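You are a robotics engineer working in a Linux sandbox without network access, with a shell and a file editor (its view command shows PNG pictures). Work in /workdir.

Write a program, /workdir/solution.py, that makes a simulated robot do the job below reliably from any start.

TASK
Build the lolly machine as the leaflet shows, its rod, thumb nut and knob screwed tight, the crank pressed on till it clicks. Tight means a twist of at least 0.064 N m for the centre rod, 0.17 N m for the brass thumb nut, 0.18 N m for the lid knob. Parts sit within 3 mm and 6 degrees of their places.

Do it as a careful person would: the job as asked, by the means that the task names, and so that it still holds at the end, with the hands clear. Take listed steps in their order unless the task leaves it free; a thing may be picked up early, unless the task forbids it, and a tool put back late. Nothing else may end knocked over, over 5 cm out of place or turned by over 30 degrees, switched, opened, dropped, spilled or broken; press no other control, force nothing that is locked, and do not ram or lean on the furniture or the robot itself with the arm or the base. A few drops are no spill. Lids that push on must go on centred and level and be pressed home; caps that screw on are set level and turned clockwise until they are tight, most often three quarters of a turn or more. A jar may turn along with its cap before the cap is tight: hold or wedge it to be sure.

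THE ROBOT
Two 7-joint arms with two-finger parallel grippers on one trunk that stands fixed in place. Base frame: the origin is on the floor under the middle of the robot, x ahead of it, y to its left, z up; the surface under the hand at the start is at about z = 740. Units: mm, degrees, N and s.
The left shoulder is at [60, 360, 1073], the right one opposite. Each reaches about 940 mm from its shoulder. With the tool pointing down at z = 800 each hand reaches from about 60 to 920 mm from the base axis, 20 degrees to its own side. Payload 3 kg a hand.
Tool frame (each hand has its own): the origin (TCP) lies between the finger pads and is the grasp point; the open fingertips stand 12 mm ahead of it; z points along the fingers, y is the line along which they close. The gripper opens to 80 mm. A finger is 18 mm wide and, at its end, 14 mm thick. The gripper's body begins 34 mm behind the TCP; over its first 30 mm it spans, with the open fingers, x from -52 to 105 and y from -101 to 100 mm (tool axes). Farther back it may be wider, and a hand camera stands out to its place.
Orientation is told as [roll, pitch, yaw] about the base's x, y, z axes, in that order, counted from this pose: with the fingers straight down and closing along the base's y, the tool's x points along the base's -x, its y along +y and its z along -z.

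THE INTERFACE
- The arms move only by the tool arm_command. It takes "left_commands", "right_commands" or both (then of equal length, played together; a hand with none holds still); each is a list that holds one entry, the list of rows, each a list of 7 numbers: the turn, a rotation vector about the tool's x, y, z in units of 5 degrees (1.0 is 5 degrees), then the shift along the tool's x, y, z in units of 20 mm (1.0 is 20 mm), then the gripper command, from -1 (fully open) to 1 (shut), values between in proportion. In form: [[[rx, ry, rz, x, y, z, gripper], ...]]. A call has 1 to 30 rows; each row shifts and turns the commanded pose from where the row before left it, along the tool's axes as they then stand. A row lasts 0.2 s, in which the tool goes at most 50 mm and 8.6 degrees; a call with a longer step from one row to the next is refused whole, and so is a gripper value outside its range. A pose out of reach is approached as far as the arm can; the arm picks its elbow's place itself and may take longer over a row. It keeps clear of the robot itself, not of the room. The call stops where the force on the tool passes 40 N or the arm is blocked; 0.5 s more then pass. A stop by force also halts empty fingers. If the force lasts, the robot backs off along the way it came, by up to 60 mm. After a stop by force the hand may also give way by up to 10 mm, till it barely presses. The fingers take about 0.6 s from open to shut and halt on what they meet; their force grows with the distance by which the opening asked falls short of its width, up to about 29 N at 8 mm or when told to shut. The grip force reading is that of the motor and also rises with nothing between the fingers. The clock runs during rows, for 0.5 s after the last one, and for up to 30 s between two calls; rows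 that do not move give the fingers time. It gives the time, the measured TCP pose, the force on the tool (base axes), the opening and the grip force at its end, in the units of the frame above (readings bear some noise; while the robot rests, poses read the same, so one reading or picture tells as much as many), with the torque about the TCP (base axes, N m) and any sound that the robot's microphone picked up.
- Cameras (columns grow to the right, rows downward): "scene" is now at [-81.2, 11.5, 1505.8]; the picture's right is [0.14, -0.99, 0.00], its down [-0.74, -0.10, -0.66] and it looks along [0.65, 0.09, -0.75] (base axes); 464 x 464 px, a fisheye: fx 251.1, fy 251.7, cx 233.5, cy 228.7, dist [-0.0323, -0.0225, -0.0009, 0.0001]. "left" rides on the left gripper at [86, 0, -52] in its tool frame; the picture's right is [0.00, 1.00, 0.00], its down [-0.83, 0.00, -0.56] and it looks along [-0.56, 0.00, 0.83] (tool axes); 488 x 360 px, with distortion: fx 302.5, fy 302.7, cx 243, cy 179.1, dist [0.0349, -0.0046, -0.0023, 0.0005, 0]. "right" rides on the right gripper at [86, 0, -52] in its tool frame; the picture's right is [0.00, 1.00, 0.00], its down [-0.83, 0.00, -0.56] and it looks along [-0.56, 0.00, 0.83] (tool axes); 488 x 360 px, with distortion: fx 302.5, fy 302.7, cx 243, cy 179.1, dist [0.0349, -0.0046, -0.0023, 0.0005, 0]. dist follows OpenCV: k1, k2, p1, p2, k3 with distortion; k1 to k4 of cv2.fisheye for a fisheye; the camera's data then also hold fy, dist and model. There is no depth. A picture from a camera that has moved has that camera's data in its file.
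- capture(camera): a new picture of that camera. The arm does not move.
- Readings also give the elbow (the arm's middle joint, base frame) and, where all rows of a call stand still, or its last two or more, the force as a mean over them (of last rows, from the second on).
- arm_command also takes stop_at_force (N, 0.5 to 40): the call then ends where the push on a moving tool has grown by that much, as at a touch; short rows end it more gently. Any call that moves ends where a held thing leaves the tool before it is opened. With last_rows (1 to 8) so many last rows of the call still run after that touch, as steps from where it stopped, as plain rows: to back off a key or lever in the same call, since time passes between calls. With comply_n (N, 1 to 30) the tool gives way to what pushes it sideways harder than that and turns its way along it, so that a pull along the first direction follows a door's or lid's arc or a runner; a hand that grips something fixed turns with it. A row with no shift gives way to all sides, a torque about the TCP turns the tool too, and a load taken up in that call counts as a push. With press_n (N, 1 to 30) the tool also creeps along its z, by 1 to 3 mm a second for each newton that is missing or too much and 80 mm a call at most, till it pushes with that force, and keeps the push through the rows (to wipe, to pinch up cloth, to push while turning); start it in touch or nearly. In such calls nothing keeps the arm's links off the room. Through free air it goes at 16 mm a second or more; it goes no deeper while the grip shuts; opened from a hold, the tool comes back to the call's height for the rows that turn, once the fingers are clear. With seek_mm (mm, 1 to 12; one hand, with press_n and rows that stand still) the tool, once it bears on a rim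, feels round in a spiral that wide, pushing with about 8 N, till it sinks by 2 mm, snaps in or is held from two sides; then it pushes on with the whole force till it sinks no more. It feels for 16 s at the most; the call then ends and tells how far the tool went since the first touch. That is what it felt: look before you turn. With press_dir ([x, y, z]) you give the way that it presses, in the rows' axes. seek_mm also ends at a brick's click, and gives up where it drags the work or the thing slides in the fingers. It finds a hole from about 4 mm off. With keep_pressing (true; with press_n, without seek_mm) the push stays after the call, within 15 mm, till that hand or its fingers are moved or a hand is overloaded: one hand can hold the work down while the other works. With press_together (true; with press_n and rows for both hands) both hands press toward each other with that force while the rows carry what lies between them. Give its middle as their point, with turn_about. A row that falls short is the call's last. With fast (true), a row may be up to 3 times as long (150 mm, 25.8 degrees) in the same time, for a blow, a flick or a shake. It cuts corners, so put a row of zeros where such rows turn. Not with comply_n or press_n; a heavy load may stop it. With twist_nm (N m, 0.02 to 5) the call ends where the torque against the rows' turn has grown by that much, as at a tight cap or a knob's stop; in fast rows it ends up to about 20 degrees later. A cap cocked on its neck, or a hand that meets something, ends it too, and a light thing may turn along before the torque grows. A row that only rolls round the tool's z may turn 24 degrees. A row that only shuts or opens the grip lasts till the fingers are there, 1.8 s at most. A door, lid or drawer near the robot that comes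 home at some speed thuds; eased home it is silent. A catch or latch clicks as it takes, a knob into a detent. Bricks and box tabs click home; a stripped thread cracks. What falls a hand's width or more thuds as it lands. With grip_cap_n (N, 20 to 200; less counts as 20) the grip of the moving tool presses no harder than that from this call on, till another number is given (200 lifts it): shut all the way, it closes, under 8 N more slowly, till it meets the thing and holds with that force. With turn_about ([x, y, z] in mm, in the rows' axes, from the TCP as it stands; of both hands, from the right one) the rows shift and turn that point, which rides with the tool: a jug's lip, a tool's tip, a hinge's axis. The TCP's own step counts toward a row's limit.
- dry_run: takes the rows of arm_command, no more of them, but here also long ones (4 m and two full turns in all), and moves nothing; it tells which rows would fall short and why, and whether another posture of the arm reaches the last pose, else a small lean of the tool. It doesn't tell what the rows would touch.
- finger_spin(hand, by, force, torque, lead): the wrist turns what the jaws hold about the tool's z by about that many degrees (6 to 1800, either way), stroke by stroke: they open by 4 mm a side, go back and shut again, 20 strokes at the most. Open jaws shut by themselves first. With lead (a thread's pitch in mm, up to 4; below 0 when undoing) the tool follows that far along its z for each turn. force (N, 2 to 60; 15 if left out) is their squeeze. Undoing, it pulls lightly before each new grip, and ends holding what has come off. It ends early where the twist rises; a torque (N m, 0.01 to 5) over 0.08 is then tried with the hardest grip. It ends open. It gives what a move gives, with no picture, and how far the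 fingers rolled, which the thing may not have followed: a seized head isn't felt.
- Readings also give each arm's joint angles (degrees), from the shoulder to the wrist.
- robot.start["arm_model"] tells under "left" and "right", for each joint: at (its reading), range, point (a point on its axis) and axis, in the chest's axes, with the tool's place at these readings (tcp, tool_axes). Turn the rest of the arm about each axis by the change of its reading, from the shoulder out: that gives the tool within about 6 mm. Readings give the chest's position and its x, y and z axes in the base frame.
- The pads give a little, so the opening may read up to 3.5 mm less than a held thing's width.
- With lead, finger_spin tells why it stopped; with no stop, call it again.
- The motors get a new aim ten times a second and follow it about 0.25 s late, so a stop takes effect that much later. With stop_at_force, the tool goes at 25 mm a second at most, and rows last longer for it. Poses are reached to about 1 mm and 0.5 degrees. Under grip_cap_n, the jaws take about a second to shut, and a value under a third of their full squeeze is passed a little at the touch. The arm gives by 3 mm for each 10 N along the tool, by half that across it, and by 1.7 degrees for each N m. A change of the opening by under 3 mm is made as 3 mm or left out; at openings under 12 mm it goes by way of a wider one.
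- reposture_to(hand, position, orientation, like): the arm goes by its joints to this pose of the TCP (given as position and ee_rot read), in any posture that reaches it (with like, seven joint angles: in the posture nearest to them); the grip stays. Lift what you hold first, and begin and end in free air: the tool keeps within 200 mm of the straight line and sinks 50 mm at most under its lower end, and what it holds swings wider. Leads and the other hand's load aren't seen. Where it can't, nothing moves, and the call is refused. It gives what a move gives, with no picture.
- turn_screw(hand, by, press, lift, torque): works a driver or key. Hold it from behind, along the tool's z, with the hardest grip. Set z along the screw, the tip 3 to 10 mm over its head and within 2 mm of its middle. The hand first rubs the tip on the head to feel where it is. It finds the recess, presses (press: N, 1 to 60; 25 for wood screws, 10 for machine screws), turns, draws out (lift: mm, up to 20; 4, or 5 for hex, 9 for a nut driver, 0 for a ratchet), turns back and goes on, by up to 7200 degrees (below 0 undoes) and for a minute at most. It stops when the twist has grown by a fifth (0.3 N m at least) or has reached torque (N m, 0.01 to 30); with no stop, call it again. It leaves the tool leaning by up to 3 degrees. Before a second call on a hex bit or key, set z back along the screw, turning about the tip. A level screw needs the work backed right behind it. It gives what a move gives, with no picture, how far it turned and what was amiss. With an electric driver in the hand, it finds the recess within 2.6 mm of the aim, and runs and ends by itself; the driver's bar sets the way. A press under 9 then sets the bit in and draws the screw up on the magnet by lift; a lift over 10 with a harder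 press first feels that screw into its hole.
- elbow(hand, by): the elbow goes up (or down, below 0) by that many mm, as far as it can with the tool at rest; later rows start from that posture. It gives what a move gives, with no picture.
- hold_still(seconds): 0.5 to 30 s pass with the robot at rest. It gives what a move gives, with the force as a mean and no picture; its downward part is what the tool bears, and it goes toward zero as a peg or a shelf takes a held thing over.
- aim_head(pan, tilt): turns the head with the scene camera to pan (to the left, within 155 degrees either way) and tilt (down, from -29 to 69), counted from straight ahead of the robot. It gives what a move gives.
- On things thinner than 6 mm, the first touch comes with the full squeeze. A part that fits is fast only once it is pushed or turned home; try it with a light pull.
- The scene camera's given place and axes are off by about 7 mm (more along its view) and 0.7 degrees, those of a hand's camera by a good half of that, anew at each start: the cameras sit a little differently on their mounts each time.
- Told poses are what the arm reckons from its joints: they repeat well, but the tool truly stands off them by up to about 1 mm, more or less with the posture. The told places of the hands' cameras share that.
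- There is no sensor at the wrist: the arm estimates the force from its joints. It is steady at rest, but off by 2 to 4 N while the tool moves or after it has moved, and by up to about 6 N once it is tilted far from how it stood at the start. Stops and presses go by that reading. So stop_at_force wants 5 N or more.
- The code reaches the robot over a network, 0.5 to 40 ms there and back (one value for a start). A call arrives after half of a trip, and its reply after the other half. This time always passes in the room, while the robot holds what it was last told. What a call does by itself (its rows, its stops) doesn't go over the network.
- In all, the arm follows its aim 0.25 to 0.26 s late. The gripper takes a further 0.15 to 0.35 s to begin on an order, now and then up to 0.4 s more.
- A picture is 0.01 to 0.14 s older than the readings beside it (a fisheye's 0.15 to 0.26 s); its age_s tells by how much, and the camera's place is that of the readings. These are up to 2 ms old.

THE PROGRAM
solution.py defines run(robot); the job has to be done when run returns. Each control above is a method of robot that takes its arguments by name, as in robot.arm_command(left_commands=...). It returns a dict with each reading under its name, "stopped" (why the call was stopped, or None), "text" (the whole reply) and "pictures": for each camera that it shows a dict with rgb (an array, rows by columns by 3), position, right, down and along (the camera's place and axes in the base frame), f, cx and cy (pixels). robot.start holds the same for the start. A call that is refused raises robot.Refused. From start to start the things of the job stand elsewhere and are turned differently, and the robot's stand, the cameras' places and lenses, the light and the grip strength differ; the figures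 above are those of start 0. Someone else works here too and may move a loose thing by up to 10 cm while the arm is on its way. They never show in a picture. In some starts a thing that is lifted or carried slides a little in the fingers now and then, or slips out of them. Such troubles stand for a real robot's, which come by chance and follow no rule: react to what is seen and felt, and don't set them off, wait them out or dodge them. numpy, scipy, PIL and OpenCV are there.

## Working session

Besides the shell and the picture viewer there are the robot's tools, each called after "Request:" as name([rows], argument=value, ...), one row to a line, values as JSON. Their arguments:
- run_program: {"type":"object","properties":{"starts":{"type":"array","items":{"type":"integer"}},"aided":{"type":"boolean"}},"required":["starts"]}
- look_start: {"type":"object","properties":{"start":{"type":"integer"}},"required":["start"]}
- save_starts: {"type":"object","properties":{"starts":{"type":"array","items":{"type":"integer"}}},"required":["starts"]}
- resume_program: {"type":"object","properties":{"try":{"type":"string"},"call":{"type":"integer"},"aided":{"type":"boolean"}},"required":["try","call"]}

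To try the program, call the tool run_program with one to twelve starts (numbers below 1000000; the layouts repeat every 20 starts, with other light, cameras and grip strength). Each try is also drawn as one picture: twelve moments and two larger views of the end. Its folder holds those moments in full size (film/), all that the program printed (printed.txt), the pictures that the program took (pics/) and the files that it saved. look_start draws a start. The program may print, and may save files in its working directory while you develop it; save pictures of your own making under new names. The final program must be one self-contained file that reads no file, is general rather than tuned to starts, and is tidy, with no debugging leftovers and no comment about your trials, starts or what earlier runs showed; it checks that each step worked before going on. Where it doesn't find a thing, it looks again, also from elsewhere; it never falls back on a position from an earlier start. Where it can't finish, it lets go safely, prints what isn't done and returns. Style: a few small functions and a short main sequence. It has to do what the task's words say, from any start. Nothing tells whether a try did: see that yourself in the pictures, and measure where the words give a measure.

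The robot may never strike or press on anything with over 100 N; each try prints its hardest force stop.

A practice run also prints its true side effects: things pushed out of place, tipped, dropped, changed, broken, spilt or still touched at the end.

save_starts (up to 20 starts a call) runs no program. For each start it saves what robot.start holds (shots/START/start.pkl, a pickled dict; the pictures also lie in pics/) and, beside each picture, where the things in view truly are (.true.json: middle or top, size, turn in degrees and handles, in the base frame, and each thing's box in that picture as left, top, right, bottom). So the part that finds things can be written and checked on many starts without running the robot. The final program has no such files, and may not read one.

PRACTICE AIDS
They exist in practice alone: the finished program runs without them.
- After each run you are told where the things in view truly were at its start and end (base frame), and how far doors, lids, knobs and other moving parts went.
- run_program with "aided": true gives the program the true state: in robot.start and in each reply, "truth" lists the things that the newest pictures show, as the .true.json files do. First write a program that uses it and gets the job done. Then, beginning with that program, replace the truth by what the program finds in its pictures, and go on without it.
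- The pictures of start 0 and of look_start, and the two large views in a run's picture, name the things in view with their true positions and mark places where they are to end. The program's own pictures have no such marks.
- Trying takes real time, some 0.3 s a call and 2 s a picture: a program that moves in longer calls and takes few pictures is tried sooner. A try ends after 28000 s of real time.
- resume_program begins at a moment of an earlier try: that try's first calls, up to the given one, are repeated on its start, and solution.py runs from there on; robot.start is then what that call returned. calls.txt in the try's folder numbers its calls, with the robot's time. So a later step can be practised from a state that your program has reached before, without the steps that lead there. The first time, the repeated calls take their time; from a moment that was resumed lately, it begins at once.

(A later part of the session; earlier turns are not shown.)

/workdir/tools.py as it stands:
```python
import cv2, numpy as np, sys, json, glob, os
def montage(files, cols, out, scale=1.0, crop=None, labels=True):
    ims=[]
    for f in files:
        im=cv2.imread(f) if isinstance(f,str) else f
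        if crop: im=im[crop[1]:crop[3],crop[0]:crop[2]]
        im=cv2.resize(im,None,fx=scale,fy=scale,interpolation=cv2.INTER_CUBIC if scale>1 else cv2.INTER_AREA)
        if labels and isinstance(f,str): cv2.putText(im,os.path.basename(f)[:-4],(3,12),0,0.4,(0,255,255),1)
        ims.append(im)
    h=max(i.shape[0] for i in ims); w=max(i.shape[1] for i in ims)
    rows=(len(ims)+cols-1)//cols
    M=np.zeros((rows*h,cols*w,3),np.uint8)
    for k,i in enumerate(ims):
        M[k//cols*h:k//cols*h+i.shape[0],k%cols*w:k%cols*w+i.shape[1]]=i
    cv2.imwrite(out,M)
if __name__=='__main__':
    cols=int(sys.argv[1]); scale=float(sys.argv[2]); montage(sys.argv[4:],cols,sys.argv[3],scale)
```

```bash
cd /workdir && cat src/h_skills.py dev/h.py dev/common.py build.sh
```

```text
# ---------------------------------------------------------------- handling parts

def turns_of(name):
    """The turns about the upright that leave a part looking the same."""
    return [np.eye(4)] if name in KEYED else [turn(z=yaw) for yaw in range(0, 360, 15)]


def plan(bench, name):
    """The best (room, hand, grip, turn on the table, turn in the machine) for fitting a part."""
    options, turns, grips = [], np.array(turns_of(name)), GRIPS[name]
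    seat_turns = np.array([turn(z=yaw) for yaw in (0, -8, 8, -16, 16)]) if name == 'dish' else turns
    seats = bench.places['body'] @ SEATS[name] @ seat_turns
    for hand, grip in itertools.product(bench.hands, grips.poses):
        take = bench.rate(hand, bench.places[name] @ turns @ grip, grips.opening, [name])
        put = bench.rate(hand, seats @ grip, grips.opening, [name, *bench.machine()])
        options.append((min(take.max(), put.max()), hand, grip, turns[take.argmax()], seat_turns[put.argmax()]))
    return max(options, key=lambda option: option[0])


def measure(bench, hand, name):
    """Refines the place of a thing on the table from where the hand is now."""
    view, place = hand.look(), bench.places[name]
    spread = (3, 3, 0.1, 0, 0, 4 * (name in KEYED))
    pose, share = fit([view], SHAPES[name], place, spread, (8, 5, 3, 2, 2), shift(*place[:3, 3]))
    debug('measure', name, view, [(name, pose)], as_six(inv(place) @ pose), share)
    bench.places[name] = pose


def take(bench, hand, name, grip):
    grips = GRIPS[name]
    bench.park(bench.other(hand))
    hand.opening = 80
    bench.travel(hand, shift(z=60) @ bench.places[name] @ grip)
    hand.stay()
    measure(bench, hand, name)
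    goal = bench.places[name] @ grip
    hand.opening = grips.opening
    hand.reach(shift(z=25) @ goal)
    hand.settle(goal)
    hand.grip(0)
    hand.load, hand.held = name, inv(hand.pose) @ bench.places.pop(name)
    debug('gripped', name, None, None, hand.width, hand.force)
    hand.reach(shift(z=50) @ goal, speed=100)


def measure_load(hand, view):
    name = hand.load
    pose, share = fit([view], SHAPES[name], hand.pose @ hand.held, (1, 0.5, 1, 2, 3, 2), (10, 6, 4, 3, 2, 2), hand.pose)
    debug('load', name, view, [(name, pose)], as_six(inv(hand.pose) @ pose @ inv(hand.held)), share)
    hand.held = inv(hand.pose) @ pose
    view.blockers.append((SHAPES[name], pose))


def measure_machine(bench, view):
    body, names = bench.places['body'], [name for name in bench.machine()]
    seats = [SEATS.get(name, np.eye(4)) for name in names]

    def moved(values):
        return body @ nudge([*values[:3], 0, 0, values[3]])

    values, shares = adjust(lambda v: [(view, SHAPES[name], inv(view.camera) @ moved(v) @ seat)
                                       for name, seat in zip(names, seats)], (3, 3, 0.1, 2), (8, 5, 3, 2, 2))
    bench.places['body'] = moved(values)
    debug('machine', '', view, list(bench.machine().items()), values, np.array(shares))


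def aim_for(hand, goal):
    """The tool pose that brings the held part to a goal; a round part keeps the tool's heading."""
    if hand.load not in KEYED:
        goal = goal @ turn(z=yaw_of(inv(goal) @ hand.pose @ hand.held))
    return goal @ inv(hand.held)


def line_up(bench, hand, above):
    """Holds the load at an offset from its seat, going by a picture that shows both."""
    hand.stay()
    view = hand.look()
    measure_load(hand, view)
    measure_machine(bench, view)
    hand.settle(aim_for(hand, bench.places['body'] @ above @ SEATS[hand.load]))


def bring(bench, name, above):
    """Fetches a part and lines it up with its seat."""
    room, hand, grip, on_table_turn, in_machine_turn = plan(bench, name)
    debug('plan', name, None, None, hand.side, room)
    bench.places[name] = bench.places[name] @ on_table_turn
    take(bench, hand, name, grip)
    bench.travel(hand, bench.places['body'] @ above @ SEATS[name] @ in_machine_turn @ inv(hand.held))
    line_up(bench, hand, above)
    return hand


def brace_poses():
    """Tool poses in the body's frame with the shut fingertips just behind it, opposite the crank shaft."""
    poses = []
    for roll, (yaw, tilt) in itertools.product(span(50, 12.5), [(-90, -12), (-90, -25), (-90, -38), (90, 50)]):
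        pose = turn(y=roll) @ tool(yaw=yaw, tilt=tilt)
        poses.append(shift(0, 42, 76) @ pose @ shift(-8.7 * np.sign(tilt), 0, -12))
    return np.array(poses)


def plan_brace(bench, hand, pressing):
    """The room and the pose for the other hand to back the body while `hand` is at the pose `pressing`."""
    other, poses = bench.other(hand), bench.places['body'] @ brace_poses()
    apart = gap_between(other.spheres(other.postures(poses)[0], 0), hand.spheres(hand.postures([pressing])[0], 40)[0])
    room = np.minimum(bench.rate(other, poses, 0, bench.machine()), apart)
    return room.max(), poses[room.argmax()]


import pickle,time,os,glob
np.set_printoptions(suppress=True,precision=2,linewidth=200)
NAMES={'lolly machine body':'body','catch dish':'dish','chute plate':'chute','coin mechanism':'coin','crank handle':'crank','centre rod':'rod','feed bowl':'bowl','portion rotor':'rotor','rotor guard':'guard','globe seat':'seat','clear globe':'globe','globe top plate':'plate','brass thumb nut':'nut','domed lid':'lid','lid knob':'knob','timber parts holder':'holder','lolly machine leaflet':'leaflet'}
DEV=dict(n=0,calls=0,clock=0,truth={},log=open('log.txt','a',buffering=1))
def fmt(v): return str(round(float(v),2)) if isinstance(v,(float,np.floating)) else str(v)
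def say(*a): print('[%d %.0fs]'%(DEV['calls'],DEV['clock']),*map(fmt,a),file=DEV['log'])
def debug(what,name,view,items,*info):
    tag=''
    if view is not None:
        DEV['n']+=1; tag='d%03d'%DEV['n']; os.makedirs('dbg',exist_ok=True)
        pickle.dump(dict(pic=dict(rgb=view.rgb,f=view.focal[0],fy=view.focal[1],cx=view.centre[0],cy=view.centre[1],dist=view.dist),camera=view.camera,items=items,what=what,
            blockers=[('finger' if s is FINGER else [k for k in SHAPES if SHAPES[k] is s][0],p) for s,p in view.blockers],truth=dict(DEV['truth'])),open('dbg/'+tag+'.pkl','wb'))
    say(what,name,tag,*info)
class Spy:
    def __init__(s,robot): s.r=robot; s.start=robot.start; s.Refused=robot.Refused
    def __getattr__(s,k):
        def f(**a):
            rep=getattr(s.r,k)(**a); DEV['calls']+=1; DEV['clock']=rep.get('clock',DEV['clock'])
            for t in rep.get('truth') or []: DEV['truth'][NAMES.get(t['name'])]={**t,'call':DEV['calls']}
            extra=[l for l in rep['text'].split('\n') if not l.startswith(('left_','right_','chest','head','clock','left joints','right joints'))]
            if extra and k!='capture': say('   >',k,' | '.join(extra))
            return rep
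        return f
def true_pose(t):
    n=NAMES[t['name']]; c=t['centre']; b=shift(*c)@turn(z=t['yaw'])
    if n=='body': return on_table(*c[:2],t['yaw'])@shift(0,27)
    if n=='chute': return shift(*c[:2],751.7)@turn(z=t['yaw'])@turn(x=16)@shift(0,9,-14)
    if n=='coin': return shift(*c[:2],770.5)@turn(z=t['yaw'])@turn(x=t['tilt']-90)@shift(0,10,-23)
    if n=='crank': return b@turn(x=14)@shift(0,11,0)
    if n=='rod': return shift(*c[:2],746)
    return on_table(*c[:2],t['yaw'])
def tell(bench,*names):
    for n in names:
        t=DEV['truth'].get(n)
        if t: say('TRUTH',n,carry(inv(bench.places['body']),t['centre']),'yaw',wrap(t['yaw']-yaw_of(bench.places['body'])),'tilt',t['tilt'],np.array(t['foot_top_z'])-740,'@',t['call'])
def begin(robot,state=None):
    robot=Spy(robot)
    if state:
        S=pickle.load(open(glob.glob('/workdir/runs/'+state)[0],'rb')); robot.start={**S['start'],**{k:v for k,v in robot.start.items() if k not in('pictures','arm_model')}}; DEV['start']=S['start']
        bench=Bench(robot); bench.places,bench.built=S['places'],S['built']; DEV['calls']=S['calls']
        for h,d in zip(bench.hands,S['hands']): h.__dict__.update(d)
        return bench
    DEV['start']=robot.start; bench=Bench(robot)
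    k=int(os.getcwd().split('start')[-1])%20
    bench.places={n:true_pose(t) for n,t in pickle.load(open('/workdir/tmp/layouts.pkl','rb'))[k].items()}
    G=grid(span(9,.75),span(9,.75),span(16,2))
    for h in bench.hands:
        v=View(robot.start['pictures'][h.side],np.eye(4)); w=pad_edges(h.width)
        p=v.best_of(w,inv(h.mount),G@inv(h.mount)); p,sh=fit([v],w,p,(2,2,2,.1,.1,.3),about=np.eye(4)); say('mount',as_six(p@h.mount),sh); h.mount=inv(p)
    return bench
def save(bench,tag):
    bench.hands[0].call('hold_still',seconds=0.5)
    pickle.dump(dict(start=DEV['start'],places=bench.places,built=bench.built,calls=DEV['calls'],hands=[{k:h.__dict__[k] for k in('mount','opening','load','held')} for h in bench.hands]),open(tag+'.pkl','wb'))
    say('SAVED',tag)
def snap(hand,what='snap',items=()):
    hand.stay(1); debug(what,'',hand.look(),list(items))
def leave(bench,hand,name,opening,up=50):
    hand.grip(opening); hand.load=None; bench.built.append(name)
    hand.reach(shift(z=up)@hand.pose,speed=100); hand.stay(); measure_machine(bench,hand.look()); tell(bench,'body',name); save(bench,name)
def off(bench,hand): return as_six(inv(bench.places['body']@SEATS[hand.load])@hand.pose@hand.held)
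def lower(bench,hand,stop,press=8):
    name=hand.load
    hand.move(aim_for(hand,bench.places['body']@shift(z=stop)@SEATS[name]),speed=25,stop_at_force=5)
    say('down',off(bench,hand),hand.force)
    if off(bench,hand)[2]>stop+2.5:
        hand.stay(5,press_n=press,seek_mm=3,press_dir=[float(v) for v in -hand.pose[2,:3]]); say('sought',off(bench,hand),hand.force)
    snap(hand)
#!/bin/bash
# build.sh dev/eN.py : dev build with harness
cd /workdir; cat src/[a-y]_*.py dev/h.py "$@" > solution.py; python3 -m py_compile solution.py
```

```bash
cd /workdir && ls runs runs/018_start22 runs/018_start22/* | head -120; cat show.py off.py dimfit.py lg; cat dev/e6.py dev/e7.py
```

```text
runs/018_start22/calls.txt
runs/018_start22/chute.pkl
runs/018_start22/coin.pkl
runs/018_start22/crank0.pkl
runs/018_start22/dish.pkl
runs/018_start22/film.png
runs/018_start22/log.txt
runs/018_start22/printed.txt
runs/018_start22/solution.py

runs:
002_start1
003_start16
004_start0
005_start0
007_start20
008_start21
008_start22
008_start23
008_start24
008_start25
008_start26
008_start27
008_start28
008_start29
008_start30
008_start31
008_start32
009_start33
009_start34
009_start35
009_start36
009_start37
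009_start38
009_start39
010_start0
011_start18
012_start18
013_start0
014_start0
015_start0
016_start2
017_start2
018_start22
019_start22
020_start22

runs/018_start22:
calls.txt
chute.pkl
coin.pkl
crank0.pkl
dbg
dish.pkl
film
film.png
log.txt
pics
printed.txt
solution.py

runs/018_start22/dbg:
d001.pkl
d002.pkl
d003.pkl
d004.pkl
d005.pkl
d006.pkl
d007.pkl
d008.pkl
d009.pkl
d010.pkl
d011.pkl
d012.pkl
d013.pkl
d014.pkl
d015.pkl
d016.pkl
d017.pkl
d018.pkl
d019.pkl
d020.pkl
d021.pkl
d022.pkl
d023.pkl
d024.pkl

runs/018_start22/film:
00_0s.png
01_12s.png
02_24s.png
03_35s.png
04_45s.png
05_57s.png
06_75s.png
07_86s.png
08_98s.png
09_110s.png
10_126s.png
11_132s.png

runs/018_start22/pics:
000_left.json
000_left.png
000_right.json
000_right.png
000_scene.json
000_scene.png
007_right.json
007_right.png
018_right.json
018_right.png
025_right.json
025_right.png
033_right.json
033_right.png
037_right.json
037_right.png
044_right.json
044_right.png
# usage: show.py run cols scale d001 d002:z ...   (:z = zoom on items, :r = raw)
from dimfit import *
def dbg(run,tag):
    d=pickle.load(open(glob.glob('/workdir/runs/%s*/dbg/d%03d.pkl'%(run,int(tag)))[0],'rb'))
    return View(d['pic'],d['camera'],[(FINGER if n=='finger' else SHAPES[n],p) for n,p in d['blockers']]),d
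if __name__=='__main__':
    ims=[]; sc=float(sys.argv[3])
    for a in sys.argv[4:]:
        t,_,m=a.partition(':'); run=sys.argv[1]
        if '/' in t: run,t=t.split('/')
        v,d=dbg(run,t); items=[(SHAPES[n],p) for n,p in d['items'] or [] if n in SHAPES]
        if m=='r' or not items: im=cv2.resize((255*(v.rgb[::-1,::-1,::-1]/255.)**.7).astype(np.uint8),None,fx=sc,fy=sc,interpolation=cv2.INTER_CUBIC)
        else: im=overlay(v,items,size=int(400*sc)) if m=='z' else overlay(v,items,sc,999)
        cv2.putText(im,a+' '+d['what'],(3,im.shape[0]-5),0,0.45,(0,255,255),1); ims.append(im)
    montage(ims,int(sys.argv[2]),'/workdir/tmp/m.png')
import glob,pickle,time,sys,types
exec(''.join(open(f).read() for f in sorted(glob.glob('/workdir/src/[a-y]_*.py'))))
np.set_printoptions(suppress=True,linewidth=200,precision=1)
from tools import montage
import dimfit as _d
true_pose,survey_data,NAMES=_d.true_pose,_d.survey,_d.NAMES
LAY=pickle.load(open('/workdir/tmp/layouts.pkl','rb'))
def debug(*a): pass
def mkbench(k):
    r=types.SimpleNamespace(start=pickle.load(open('/workdir/shots/%d/start.pkl'%k,'rb')))
    b=Bench(r); b.places={n:true_pose(t) for n,t in LAY[k].items()}; return b
# offline: fit model dimensions
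import sys
exec(open('src/a_head.py').read()+open('src/b_shape.py').read()+open('src/c_parts.py').read()+open('src/d_view.py').read())
import meas, geo
from tools import montage
np.set_printoptions(suppress=True,linewidth=170,precision=2)
def cam(p):
    T=np.eye(4); u,_,vt=np.linalg.svd(geo.RM(p)); T[:3,:3]=u@vt; T[:3,3]=p['position']; return T
def V(n,d='runs/004_start0/'):
    p=meas.pic(n,d); return View(p,cam(p))
def overlay(view,items,scale=4,pad=12,gamma=0.7,size=None,camera=None):
    px=[]
    for i,(s,p) in enumerate(items):
        px.append(view.edge_points(s,inv(view.camera)@p,[(t,inv(view.camera)@q) for j,(t,q) in enumerate(list(items)+view.blockers) if j!=i])[1])
    px=np.concatenate(px)
    if len(px)==0: px=np.array([[0,0],[487,359.]])
    lo=np.maximum(px.min(0).astype(int)-pad,0); hi=np.minimum(px.max(0).astype(int)+pad,view.size)
    if size: scale=size/max(hi-lo)
    im=view.rgb[lo[1]:hi[1],lo[0]:hi[0],::-1]; im=(255*(im/255.)**gamma).astype(np.uint8)
    im=cv2.resize(im,None,fx=scale,fy=scale,interpolation=cv2.INTER_CUBIC)
    for u in (px-lo+0.5)*scale-0.5: cv2.circle(im,(int(u[0]*16),int(u[1]*16)),14,(0,255,0),-1,cv2.LINE_AA,4)
    return np.ascontiguousarray(im[::-1,::-1])
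class Lin:
    """shape whose points depend linearly on dims (topology frozen)"""
    def __init__(s,make,d0,keys,spacing=2.0):
        import builtins
        s.base=Shape(*make(**d0),spacing=spacing); s.D=[]
        rec=[]; orig=np.repeat
        def pts(d):
            # re-sample with the base counts
            out=[]; tr=[]
            for r0,r1 in zip(make(**d0),make(**d)):
                es=[]
                for rings in (r0,r1):
                    f=np.roll(rings,-1,1); a,b,c,dd=rings[:-1],f[:-1],f[1:],rings[1:]
                    n=unit(np.cross(c-a,dd-b)); first=0 if np.allclose(r0[0],r0[-1]) else 1
                    es.append(np.concatenate([np.stack([a,b,n,np.roll(n,1,0)],-2)[first:].reshape(-1,4,3),np.stack([a,dd,n,np.roll(n,1,1)],-2).reshape(-1,4,3)]))
                e,e1=es; L=np.linalg.norm(e[:,1]-e[:,0],axis=1); fl=(e[:,2]*e[:,3]).sum(1)
                cnt=np.where((L>1e-6)&(fl<0.9999),np.maximum(np.round(L/spacing),1),0).astype(int)
                w=np.repeat(np.arange(len(e)),cnt); al=(np.arange(len(w))-np.repeat(np.cumsum(cnt)-cnt,cnt)+0.5)/cnt[w]
                out.append(e1[w,0]+(e1[w,1]-e1[w,0])*al[:,None])
            return np.concatenate(out)
        for k in keys: s.D.append((pts({**d0,k:d0[k]+0.01})-s.base.points)/0.01)
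    def at(s,v):
        import copy
        b=copy.copy(s.base); b.points=s.base.points+np.tensordot(v,np.array(s.D),1) if len(v) else b.points; b.lifted=b.points+0.25*unit(b.normals.sum(1)); return b
def dimfit(make,d0,keys,groups,rounds=3,pose_spread=(3,3,0.3,0,0,3),view_spread=0.25,reach=(4,3,2),dspread=1.5,spacing=2.0):
    """groups: list of (views,pose)"""
    d=dict(d0); poses=[g[1] for g in groups]; free=np.flatnonzero(pose_spread)
    nv=sum(len(g[0]) for g in groups)
    for it in range(rounds):
        L=Lin(make,d,keys,spacing); nk=len(keys)
        def P(v,i):
            six=np.zeros(6); six[free]=v[nk+i*len(free):nk+(i+1)*len(free)]; return poses[i]@nudge(six)
        def scene(v):
            sh=L.at(v[:nk]); out=[]; k=nk+len(groups)*len(free)
            for i,(views,_) in enumerate(groups):
                for w in views:
                    out.append((w,sh,inv(shift(*v[k:k+3])@w.camera)@P(v,i))); k+=3
            return out
        v,sh=adjust(scene,np.r_[[dspread]*nk,np.tile(np.array(pose_spread)[free],len(groups)),[view_spread/4]*(3*nv)],reach if it==0 else (2,2))
        sc=scene(v)
        for k,x in zip(keys,v): d[k]=round(d[k]+x,2)
        poses=[P(v,i) for i in range(len(groups))]
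    print({k:float(d[k]) for k in d}); print('  shares',np.array(sh),'pose',[as_six(p) for p in poses],'vshift',abs(v[-3*nv:]).max().round(2))
    return d,poses

from layouts import NAMES
import pickle,glob,time
DOWN=np.diag([-1.,1,-1,1])
def true_pose(t):
    n=NAMES[t['name']]; c=t['centre']; b=shift(*c)@turn(z=t['yaw'])
    if n=='body': return on_table(*c[:2],t['yaw'])@shift(0,27)
    if n=='chute': return shift(*c[:2],751.7)@turn(z=t['yaw'])@turn(x=16)@shift(0,9,-14)
    if n=='coin': return shift(*c[:2],770.5)@turn(z=t['yaw'])@turn(x=t['tilt']-90)@shift(0,10,-23)
    if n=='crank': return b@turn(x=14)@shift(0,11,0)
    if n=='rod': return shift(*c[:2],746)
    return on_table(*c[:2],t['yaw'])
def survey(k): return pickle.load(open(glob.glob('/workdir/runs/00[789]_start%d/survey.pkl'%(k+20))[0],'rb'))
#!/bin/bash
cat $(ls -d /workdir/runs/$1* | tail -1)/log.txt | cut -c1-${2:-250}
def run(robot):
    np.set_printoptions(suppress=True,precision=0,linewidth=200)
    A={h:Hand(robot,h) for h in('left','right')}
    def go(h,T,say):
        a=A[h]; q,s=a.postures([T])
        if s[0]<0: print(say,'infeasible',q[0],s[0].round()); return
        a.move(*a.swing(a.pose,T))
        print(say,q[0],a.joints,'err',np.linalg.norm(as_six(inv(T)@a.pose)).round(1),a.stopped or '')
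        return 1
    go('left',tool(330,600,1080,30),'park')
    h='right'
    for yaw in (0,100,140,180,220,180,100,0,-50,-90):
        if go(h,tool(560,-130,1020,yaw,45),'top%d'%yaw) and yaw in(140,180,-90): robot.capture(camera='scene')
    for yaw in (-80,0,60,120,180): go(h,tool(560,-250,940,yaw,-24),'under%d'%yaw)
    for yaw in (180,130): go(h,tool(560,-330,800,yaw,45),'low%d'%yaw)
    go(h,tool(560,-250,1000,130),'up'); go(h,tool(560,-250,1000,0),'up')
def run(robot):
    bench=begin(robot,'019*/coin.pkl'); hand=bench.hands[0]; B=bench.places['body']
    hand.opening=0; hand.settle(B@tool(0,-55,135))
    for z in np.arange(129,111,-1.5):
        hand.move(B@tool(0,-55,z),speed=25); say(z,(inv(B)@hand.pose)[2,3]-12.5-100.5,hand.force)
        if hand.force[2]>20: break
    hand.reach(B@tool(0,-55,160)); snap(hand); tell(bench,'coin','body')
```

View /workdir/start0/pics/000_scene.png

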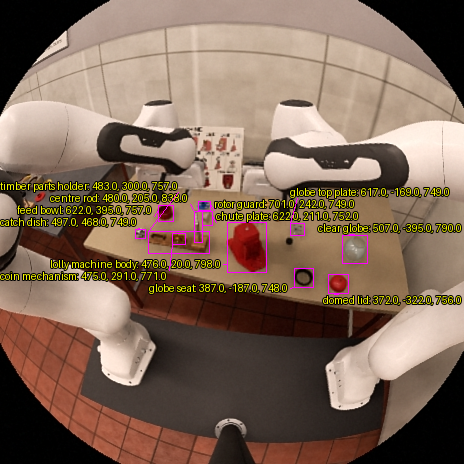

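```bash
cd /workdir && ls runs/004_start0 runs/005_start0 runs/002_start1 runs/003_start16 | head -150; ./lg 018 220; ls tmp
```

```text
runs/002_start1:
pics

runs/003_start16:
all.pkl
all.png
calls.txt
film.png
l00.pkl
l00.png
l01.pkl
l01.png
l02.pkl
l02.png
l03.pkl
l03.png
l10.pkl
l10.png
l11.pkl
l11.png
l12.pkl
l12.png
l13.pkl
l13.png
l20.pkl
l20.png
l21.pkl
l21.png
l22.pkl
l22.png
l23.pkl
l23.png
printed.txt
solution.py

runs/004_start0:
body_15_32.pkl
body_15_32.png
body_25_122.pkl
body_25_122.png
body_30_32.pkl
body_30_32.png
body_45_-10.pkl
body_45_-10.png
body_45_75.pkl
body_45_75.png
body_60_32.pkl
body_60_32.png
body_90_32.pkl
body_90_32.png
bowl_35_-60.pkl
bowl_35_-60.png
bowl_50_0.pkl
bowl_50_0.png
bowl_90_0.pkl
bowl_90_0.png
calls.txt
chute_35_-90.pkl
chute_35_-90.png
chute_50_-60.pkl
chute_50_-60.png
chute_60_-140.pkl
chute_60_-140.png
chute_90_0.pkl
chute_90_0.png
coin_30_0.pkl
coin_30_0.png
coin_45_-90.pkl
coin_45_-90.png
coin_55_0.pkl
coin_55_0.png
coin_90_0.pkl
coin_90_0.png
crank_35_80.pkl
crank_35_80.png
crank_50_50.pkl
crank_50_50.png
crank_90_0.pkl
crank_90_0.png
dish_35_-60.pkl
dish_35_-60.png
dish_50_0.pkl
dish_50_0.png
dish_90_0.pkl
dish_90_0.png
film.png
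globe_25_0.pkl
globe_25_0.png
globe_50_0.pkl
globe_50_0.png
globe_90_0.pkl
globe_90_0.png
guard_35_-90.pkl
guard_35_-90.png
guard_50_-60.pkl
guard_50_-60.png
guard_90_0.pkl
guard_90_0.png
knob_35_30.pkl
knob_35_30.png
knob_50_0.pkl
knob_50_0.png
knob_90_0.pkl
knob_90_0.png
lid_35_60.pkl
lid_35_60.png
lid_50_0.pkl
lid_50_0.png
lid_90_0.pkl
lid_90_0.png
nut_35_80.pkl
nut_35_80.png
nut_50_0.pkl
nut_50_0.png
nut_90_0.pkl
nut_90_0.png
plate_35_60.pkl
plate_35_60.png
plate_50_0.pkl
plate_50_0.png
plate_90_0.pkl
plate_90_0.png
printed.txt
rod_10_0.pkl
rod_10_0.png
rodlow_20_-10.pkl
rodlow_20_-10.png
rotor_35_80.pkl
rotor_35_80.png
rotor_50_0.pkl
rotor_50_0.png
rotor_90_0.pkl
rotor_90_0.png
seat_35_60.pkl
seat_35_60.png
seat_50_0.pkl
seat_50_0.png
seat_90_0.pkl
seat_90_0.png
solution.py

runs/005_start0:
calls.txt
film.png
h0.pkl
h0.png
h1.pkl
h1.png
h2.pkl
h2.png
[0 0s] mount [ 0.29  1.04 -4.46 -0.   -0.02 -0.22] 0.99
[0 0s] mount [-0.77  0.25  9.3   0.01 -0.01 -0.31] 0.99
[0 0s] plan dish  right 14.32
[6 9s] measure dish d001 [ 0.23 -2.08 -0.01  0.    0.    0.  ] 0.55
[10 14s] gripped dish  40.6 [-1.2  1.3 -0.3]
[15 22s] load dish d002 [ 0.1  -0.16 -0.34  0.29  0.67 -0.33] 0.69
[15 22s] machine  d003 [ 1.1   0.58 -0.07 -0.67] [0.46]
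[21 26s] load dish d004 [ 0.09 -0.12 -0.09 -0.24  0.13  0.01] 0.69
[21 26s] machine  d005 [ 0.17  0.17 -0.08 -0.05] [0.46]
[26 30s]    > arm_command stopped in row 3 (right hand): the force on the tool changed by as much as was asked; the commanded pose now lies on the row's line, as far along as the tool got
[26 30s] down [ -0.34  -0.3    5.96   0.01   0.11 -15.08] [0.1 1.6 0.6]
[28 31s] snap  d006
[32 34s] machine  d007 [-0.64 -0.92 -0.13  0.36] [0.5  0.53]
[32 34s] TRUTH body [ -0.53 -25.83  58.28] yaw 0.36 tilt 0 [  0. 117.] @ 32
[32 34s] TRUTH dish [ -0.03 -84.97  17.28] yaw -14.64 tilt 0 [ 8. 26.] @ 32
[33 35s] SAVED dish
[33 35s] plan chute  right 28.76
[37 41s] measure chute d008 [-0.03 -0.99  0.28 -0.   -0.32 -1.1 ] 0.54
[43 48s] gripped chute  49.6 [ 0.2 -0.3  1.2]
[48 54s] load chute d009 [-0.22  0.24 -0.44  0.09  0.38 -0.82] 0.85
[48 54s] machine  d010 [-0.13 -0.32  0.    0.35] [0.52 0.55]
[54 58s] load chute d011 [-1.06  0.01  0.57  0.01  3.59 -0.06] 0.76
[54 58s] machine  d012 [-0.06 -0.27 -0.01 -0.15] [0.54 0.38]
[59 63s] down [-0.17  0.3  42.28  0.13 -0.24  0.06] [-1.1  1.3  0.9]
[61 63s] snap  d013
[65 67s] machine  d014 [-0.05  0.37 -0.    0.1 ] [0.56 0.66 0.57]
[65 67s] TRUTH body [ -0.44 -25.62  58.29] yaw 0.07 tilt 0 [  0. 117.] @ 65
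[65 67s] TRUTH chute [  0.12 -61.67  40.29] yaw 0.07 tilt 1 [26. 54.] @ 65
[66 68s] SAVED chute
[66 68s] plan coin  left 5.81
[72 80s] measure coin d015 [-0.13  0.71 -0.03  0.   -0.02 -0.59] 0.47
[78 86s] gripped coin  4.6 [0.7 0.9 0. ]
[83 93s] load coin d016 [-0.14  0.38  0.46 -1.13  0.55 -1.78] 0.5
[83 93s] machine  d017 [0.14 1.22 0.06 0.36] [0.46 0.65 0.59]
[89 97s] load coin d018 [-0.1  -0.    0.07 -0.08 -0.1   0.14] 0.53
[89 97s] machine  d019 [0.04 0.09 0.05 0.1 ] [0.45 0.62 0.37]
[94 101s]    > arm_command stopped in row 4 (left hand): the force on the tool changed by as much as was asked; the commanded pose now lies on the row's line, as far along as the tool got
[94 101s] down [ 0.36  0.23 27.37  0.1   0.16  0.05] [-1.   1.1 -0.3]
[96 102s] snap  d020
[100 106s] machine  d021 [ 0.22 -0.39  0.04 -0.4 ] [0.48 0.58 0.54 0.25]
[100 106s] TRUTH body [ -0.86 -26.53  58.14] yaw 0.01 tilt 0 [  0. 117.] @ 100
[100 106s] TRUTH coin [  30.   -237.89   12.14] yaw 47.01 tilt 0 [ 0. 24.] @ 100
[101 107s] SAVED coin
[101 107s] plan crank  left 11.83
[105 112s] measure crank d022 [ 0.62 -0.23  0.05  0.   -0.11 -0.44] 0.27
[111 119s] gripped crank  39.3 [-0.7  0.3  0. ]
[116 128s] load crank d023 [-0.47  0.26  0.04 -0.64  2.2  -1.02] 0.58
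[116 128s] machine  d024 [ 0.58  1.14  0.06 -0.98] [0.44 0.47 0.74 0.1 ]
[121 132s] SAVED crank0
c1.py
c2.py
c3.py
cal0.pkl
f1.py
f2.py
f3.py
layouts.pkl
m.png
m0.png
m1.png
m2.png
mounts.pkl
p1.py
p2.py
```

```bash
cd /workdir && cat tmp/c3.py; cat tools.py; cat meas.py | head -40; python3 - <<'E'
import cv2,numpy as np
from tools import montage
ims=[cv2.imread('runs/003_start16/l%d%d.png'%(i,j)) for i in range(3) for j in range(4)]
print(ims[0].shape)
montage([cv2.resize(i,(488,360)) for i in ims],4,'tmp/m.png')
E
```

```text
from dimfit import *
Mo=pickle.load(open('tmp/mounts.pkl','rb')); G=grid(span(9,.75),span(9,.75),span(16,2)); out=[]
for k in range(20):
  S=survey(k); t0=time.time(); M={}; M0={}; Vs=[]; P={}; E=[]
  for h in('left','right'):
    D=[d for d in S['data'] if d['hand']==h]
    M0[h]=mt=inv(D[0]['tool'])@cam(D[0]['pic'])
    o=np.array([(View(d['pic'],np.eye(4)).best_of(pad_edges(d['width']),inv(mt),G@inv(mt))@mt)[:3,3] for d in D[:4]])
    M[h]=mt@shift(*-np.median(o,0))
    for d in D:
        v=View(d['pic'],d['tool']@M[h],[(FINGER,d['tool']@turn(z=a)@shift(y=d['width']/2)) for a in(0,180)]); v.h=h
        Vs.append((View(d['pic'],M[h]),pad_edges(d['width']),h))
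        for t in d['truth']:
            n=NAMES[t['name']]
            if n in('body','bowl','rotor','guard','seat','lid','knob','nut','plate'):
                P[n]=true_pose(t)
                if v.inside(v.project(np.array(t['centre'])),10) and d['width']>50: E.append((v,n))
  names=sorted({n for _,n in E})
  def scene(x):
      m=dict(left=inv(nudge(x[:6])),right=inv(nudge(x[6:12]))); Q={n:P[n]@nudge([x[18+3*i],x[19+3*i],0,0,0,x[20+3*i]]) for i,n in enumerate(names)}
      o=dict(left=shift(*x[12:15]),right=shift(*x[15:18]))
      return [(v,SHAPES[n],m[v.h]@inv(v.camera)@o[v.h]@Q[n]) for v,n in E]+[(v,w,m[h]@inv(v.camera)) for v,w,h in Vs]
  x,sh=adjust(scene,[2,2,2,.4,.4,.4]*2+[.3]*6+[3,3,1]*len(names),(6,4,3,2,2))
  e=[as_six(inv(M0[h]@nudge(Mo[k,h]))@M[h]@nudge(x[6*i:6*i+6])) for i,h in enumerate(M)]; out+=e
  print(k,e[0],e[1],x[18:].reshape(-1,3)[:,:2].std().round(2),np.min(sh[-10:]).round(2),round(time.time()-t0,1))
print(np.mean(out,0),np.std(out,0))
import cv2, numpy as np, sys, json, glob, os
def montage(files, cols, out, scale=1.0, crop=None, labels=True):
    ims=[]
    for f in files:
        im=cv2.imread(f) if isinstance(f,str) else f
        if crop: im=im[crop[1]:crop[3],crop[0]:crop[2]]
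        im=cv2.resize(im,None,fx=scale,fy=scale,interpolation=cv2.INTER_CUBIC if scale>1 else cv2.INTER_AREA)
        if labels and isinstance(f,str): cv2.putText(im,os.path.basename(f)[:-4],(3,12),0,0.4,(0,255,255),1)
        ims.append(im)
    h=max(i.shape[0] for i in ims); w=max(i.shape[1] for i in ims)
    rows=(len(ims)+cols-1)//cols
    M=np.zeros((rows*h,cols*w,3),np.uint8)
    for k,i in enumerate(ims):
        M[k//cols*h:k//cols*h+i.shape[0],k%cols*w:k%cols*w+i.shape[1]]=i
    cv2.imwrite(out,M)
if __name__=='__main__':
    cols=int(sys.argv[1]); scale=float(sys.argv[2]); montage(sys.argv[4:],cols,sys.argv[3],scale)
from geo import *; from ba0 import corr; from tools import montage
C=load('tmp/cal0.pkl')
def pic(n,d='runs/004_start0/'):
    x=load(d+n+'.pkl'); t,R=x['pose']; o=R.T@(x['pic']['position']-t)
    return corr(x['pic'],C['right' if o[1]<-0.7 else 'left'])
def fr(yaw): return Rot.from_euler('z',yaw,degrees=True).as_matrix().T
def cat(ims,out,cols=3): montage(ims,cols,out,1)
(360, 488, 3)
```

View /workdir/tmp/m.png

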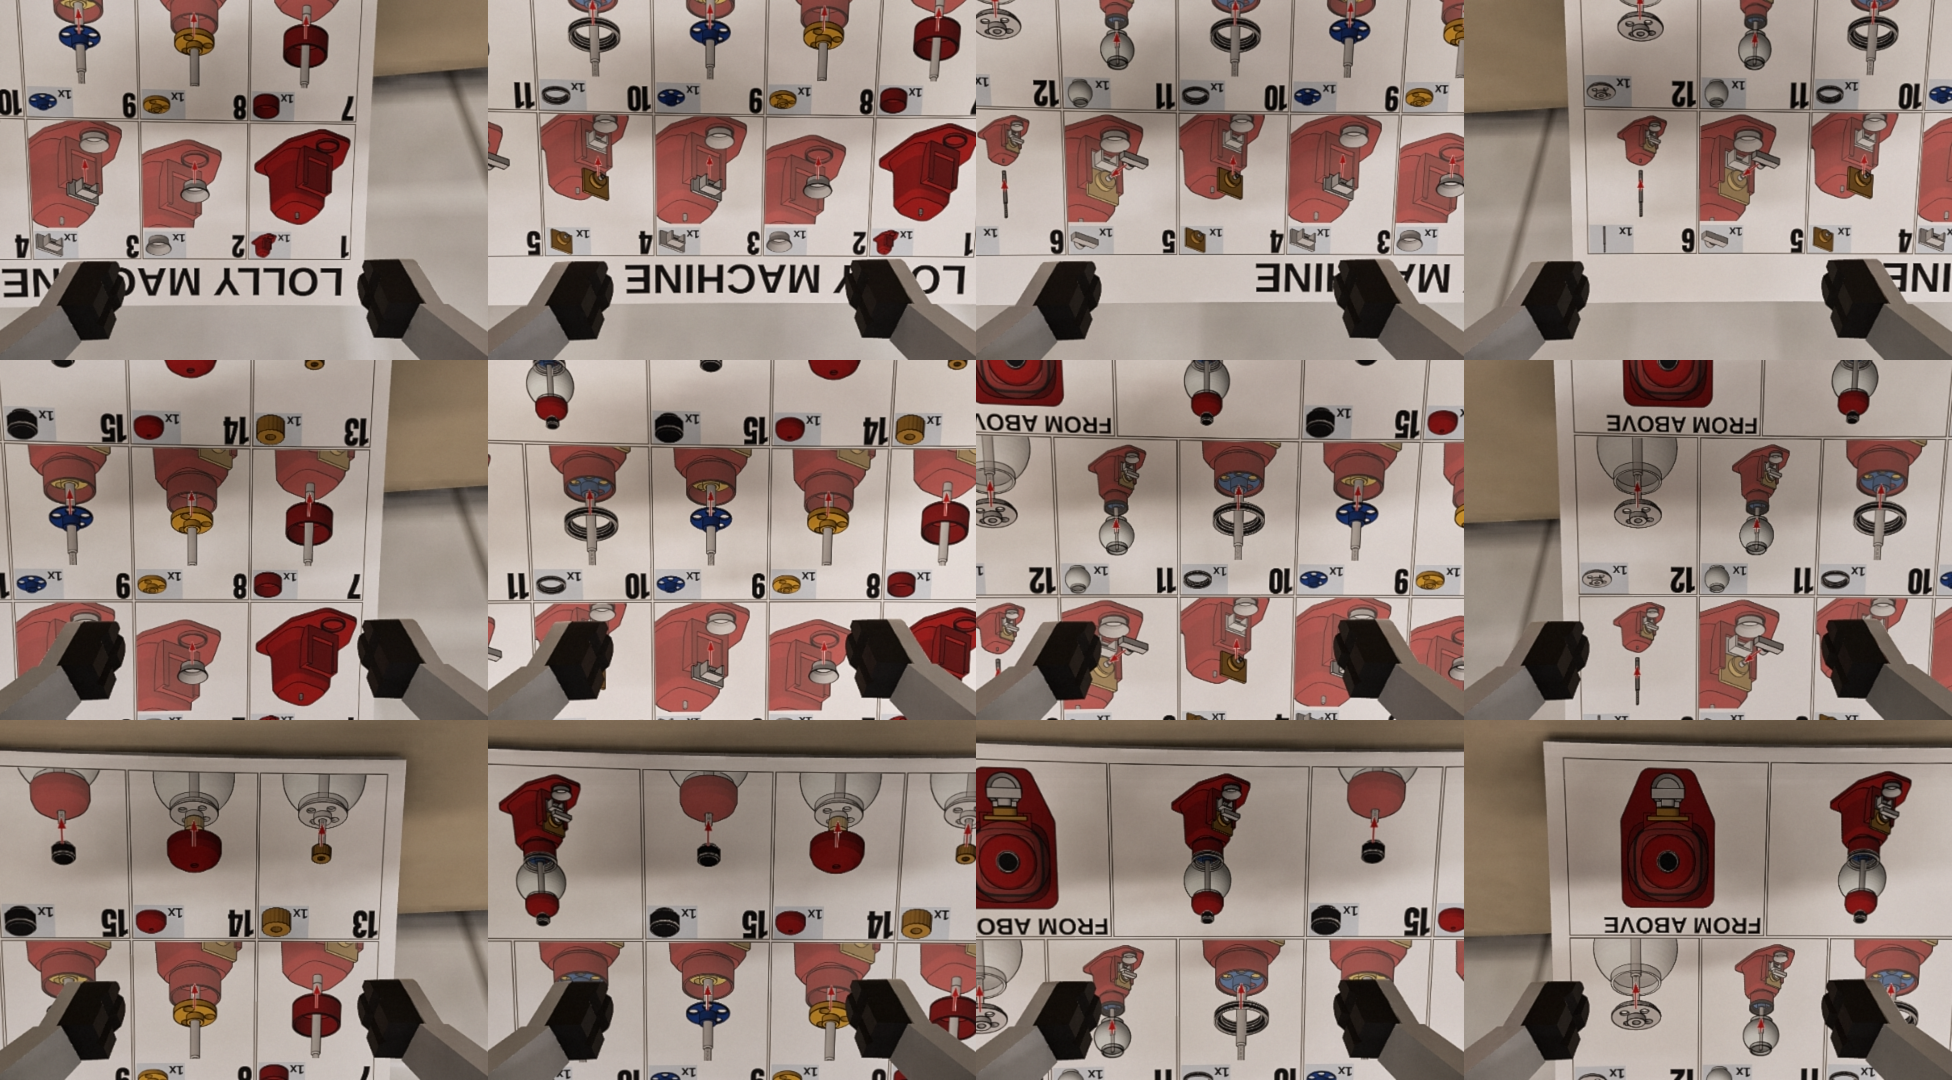

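```bash
cd /workdir && cat mk.py | head -60; cat tmp/f2.py | head -60
```

```text
from dimfit import *
def body(top,th,sz,sh,lz,lh,fh,bz,bw,by,my,fy,fw,ft,fx,sx,rx,y0,y1,y2,sf,ry,ro,ri,rz,sr,st):
    foot=np.array([(-fw+7,fy),(fw-7,fy),(fw-2,fy+1.8),(fw+2,fy+6),(bw,my),(bw,by-10),(bw-3,by-3),(bw-10,by),(-bw+10,by),(-bw+3,by-3),(-bw,by-10),(-bw,my),(-fw-2,fy+6),(-fw+2,fy+1.8)])
    rail=np.array([(fx,y2),(fx,y0),(sx,y0),(sx,y1),(rx,y1),(rx,y2)])
    return [loft((foot,0),(foot,bz)),loft((squircle(fh),bz),(squircle(lh),lz),(squircle(sh),sz),(squircle(th),top)),
      box(-fx,fx,y0,-38,bz,ft),box(-fx,fx,y2,y0,bz,sf),*mirrored(loft((rail,sf),(rail,ft))),
      carry(shift(0,ry),lathe((ri,bz),(ro,bz),(ro,rz),(ri,rz),(ri,bz))),lathe((sr,top),(sr,st),(0,st),sides=16)]
def ring(*p,**k): return lathe(*p,p[0],**k)
FWD=turn(x=90)
M={
'body':(body,dict(top=105,th=33,sz=92,sh=40,lz=24,lh=44,fh=51,bz=8,bw=57.5,by=58,my=-51,fy=-112,fw=30,ft=82,fx=30,sx=25.7,rx=21,y0=-51,y1=-56.5,y2=-59.3,sf=26,ry=-86,ro=19.8,ri=17.3,rz=13,sr=3,st=117),on_table(476,20,-58)@shift(0,27)),
'dish':(lambda r0,r1,z1,r2,h,w,fz:[lathe((0,0),(r0,0),(r1,z1),(r2,h),(r2-w,h),(r1-w,z1),(r0-w,fz),(0,fz))],dict(r0=16.5,r1=17,z1=8,r2=21,h=18,w=1.5,fz=2),on_table(497,468)),
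'bowl':(lambda r,h,ri,fz,hr:[ring((hr,0),(r,0),(r,h),(ri,h),(ri,fz),(hr,fz))],dict(r=32.5,h=33,ri=29,fz=3,hr=6.5),on_table(622,395)),
'rotor':(lambda r,d,hub,h,hr:[ring((hr,0),(r,0),(r,d),(hub,d),(hub,h),(hr,h))],dict(r=27.5,d=10,hub=11,h=20,hr=6.5),on_table(748,-17)),
'guard':(lambda r,d,hub,h,hr:[ring((hr,0),(r,0),(r,d),(hub,d),(hub,h),(hr,h))],dict(r=27.5,d=3,hub=11,h=17,hr=6.5),on_table(701,242)),
'seat':(lambda r,h,sp,sz,ri,st,rh:[ring((rh,0),(sp,0),(sp,sz),(r,sz),(r,h),(ri,h),(ri,st),(rh,st))],dict(r=34,h=16,sp=28.5,sz=6,ri=31,st=10,rh=25),on_table(387,-187)),
'plate':(lambda r,z0,z1,sp,hub,h,hr:[ring((hr,0),(sp,0),(sp,z0),(r,z0),(r,z1),(hub,z1),(hub,h),(hr,h))],dict(r=30,z0=5,z1=8,sp=26,hub=11,h=17,hr=4.5),on_table(617,-169)),
'lid':(lambda r,z0,z1,z2,z3,h,hr:[ring((hr,0),(r,0),(r,z0),(31,z1),(25,z2),(15,z3),(hr,h))],dict(r=34,z0=14,z1=21,z2=26,z3=30,h=32,hr=5),on_table(372,-322)),
'nut':(lambda r,h,hr:[ring((hr,0),(r,0),(r,h),(hr,h))],dict(r=12,h=14,hr=4),on_table(664,-86)),
'knob':(lambda r,z0,z1,rt,h,rb:[lathe((0,0),(rb,0),(rb,z0),(r,z0),(r,z1),(rt,h),(0,h))],dict(r=14,z0=6,z1=19,rt=12,h=21,rb=10),on_table(543,-134)),
'globe':(lambda R,zc,rn,ri,h:[lathe((rn,0),*[(R*np.cos(a),zc+R*np.sin(a)) for a in np.linspace(-1,1,13)*np.arccos(rn/R)],(rn,h),(ri,h),(ri,h-9))],dict(R=50,zc=50,rn=30,ri=27,h=100),on_table(507,-395)),
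'chute':(lambda w,t,h,hw,hd,z0,z1,wt:[box(-w,w,-t,t,0,h),box(-hw,hw,-hd,-t,z1-2,z1),*mirrored(box(hw-wt,hw,-hd,-t,z0,z1-2))],dict(w=25,t=2,h=28,hw=14,hd=20,z0=5,z1=23,wt=3),shift(622,211,752)@turn(z=173)@turn(x=16)@shift(0,9,-14)),
'coin':(lambda w,t,h,bz,br,bl,sr,sl:[box(-w,w,-t,t,0,h),carry(shift(0,0,bz)@FWD,lathe((br,t),(br,bl),(sr,bl),(sr,sl),(0,sl)))],dict(w=25,t=2,h=46,bz=19,br=13,bl=14,sr=3,sl=22),shift(475,291,770.5)@turn(z=-92)@turn(x=2)@shift(0,10,-23)),
'crank':(lambda w,t,hl,hr,L,br:[box(-w,w,-L,-hl,-t,t),carry(FWD,lathe((br,hl),(br,0),(hr,0),(hr,hl)))],dict(w=20,t=5,hl=11,hr=8,L=22,br=3.3),shift(641,-6,748)@turn(z=41)@turn(x=14)@shift(0,11,0)),
'rod':(lambda r,s,rt,h:[lathe((0,0),(r,0),(r,s),(rt,s),(rt,h),(0,h),sides=24)],dict(r=6,s=126,rt=4,h=184),shift(480,205,746)),
}
from mk import *; import glob,os
ims=[]
for n,(f,d0,pose) in M.items():
    names=[os.path.basename(x)[:-4] for x in sorted(glob.glob(f'runs/004_start0/{n}*.pkl'))]
    if n=='rod': names+=['body_15_32']
    views=[V(x) for x in names]
    ps={'body':(3,3,.05,0,0,3),'chute':(3,3,1,2,0,3),'coin':(3,3,1,2,0,3),'crank':(3,3,1,2,0,3)}.get(n,(3,3,.05,0,0,0))
    print(n); pose,_=fit(views,Shape(*f(**d0)),pose,ps)
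    d,(p,)=dimfit(f,d0,list(d0),[(views,pose)],pose_spread=ps,dspread=0.8,reach=(3,2,2),spacing=1.5)
    S=Shape(*f(**d))
    if n!='body': ims.append(overlay(views[0],[(S,p)],size=330,pad=6))
montage(ims,5,'tmp/m.png')
```

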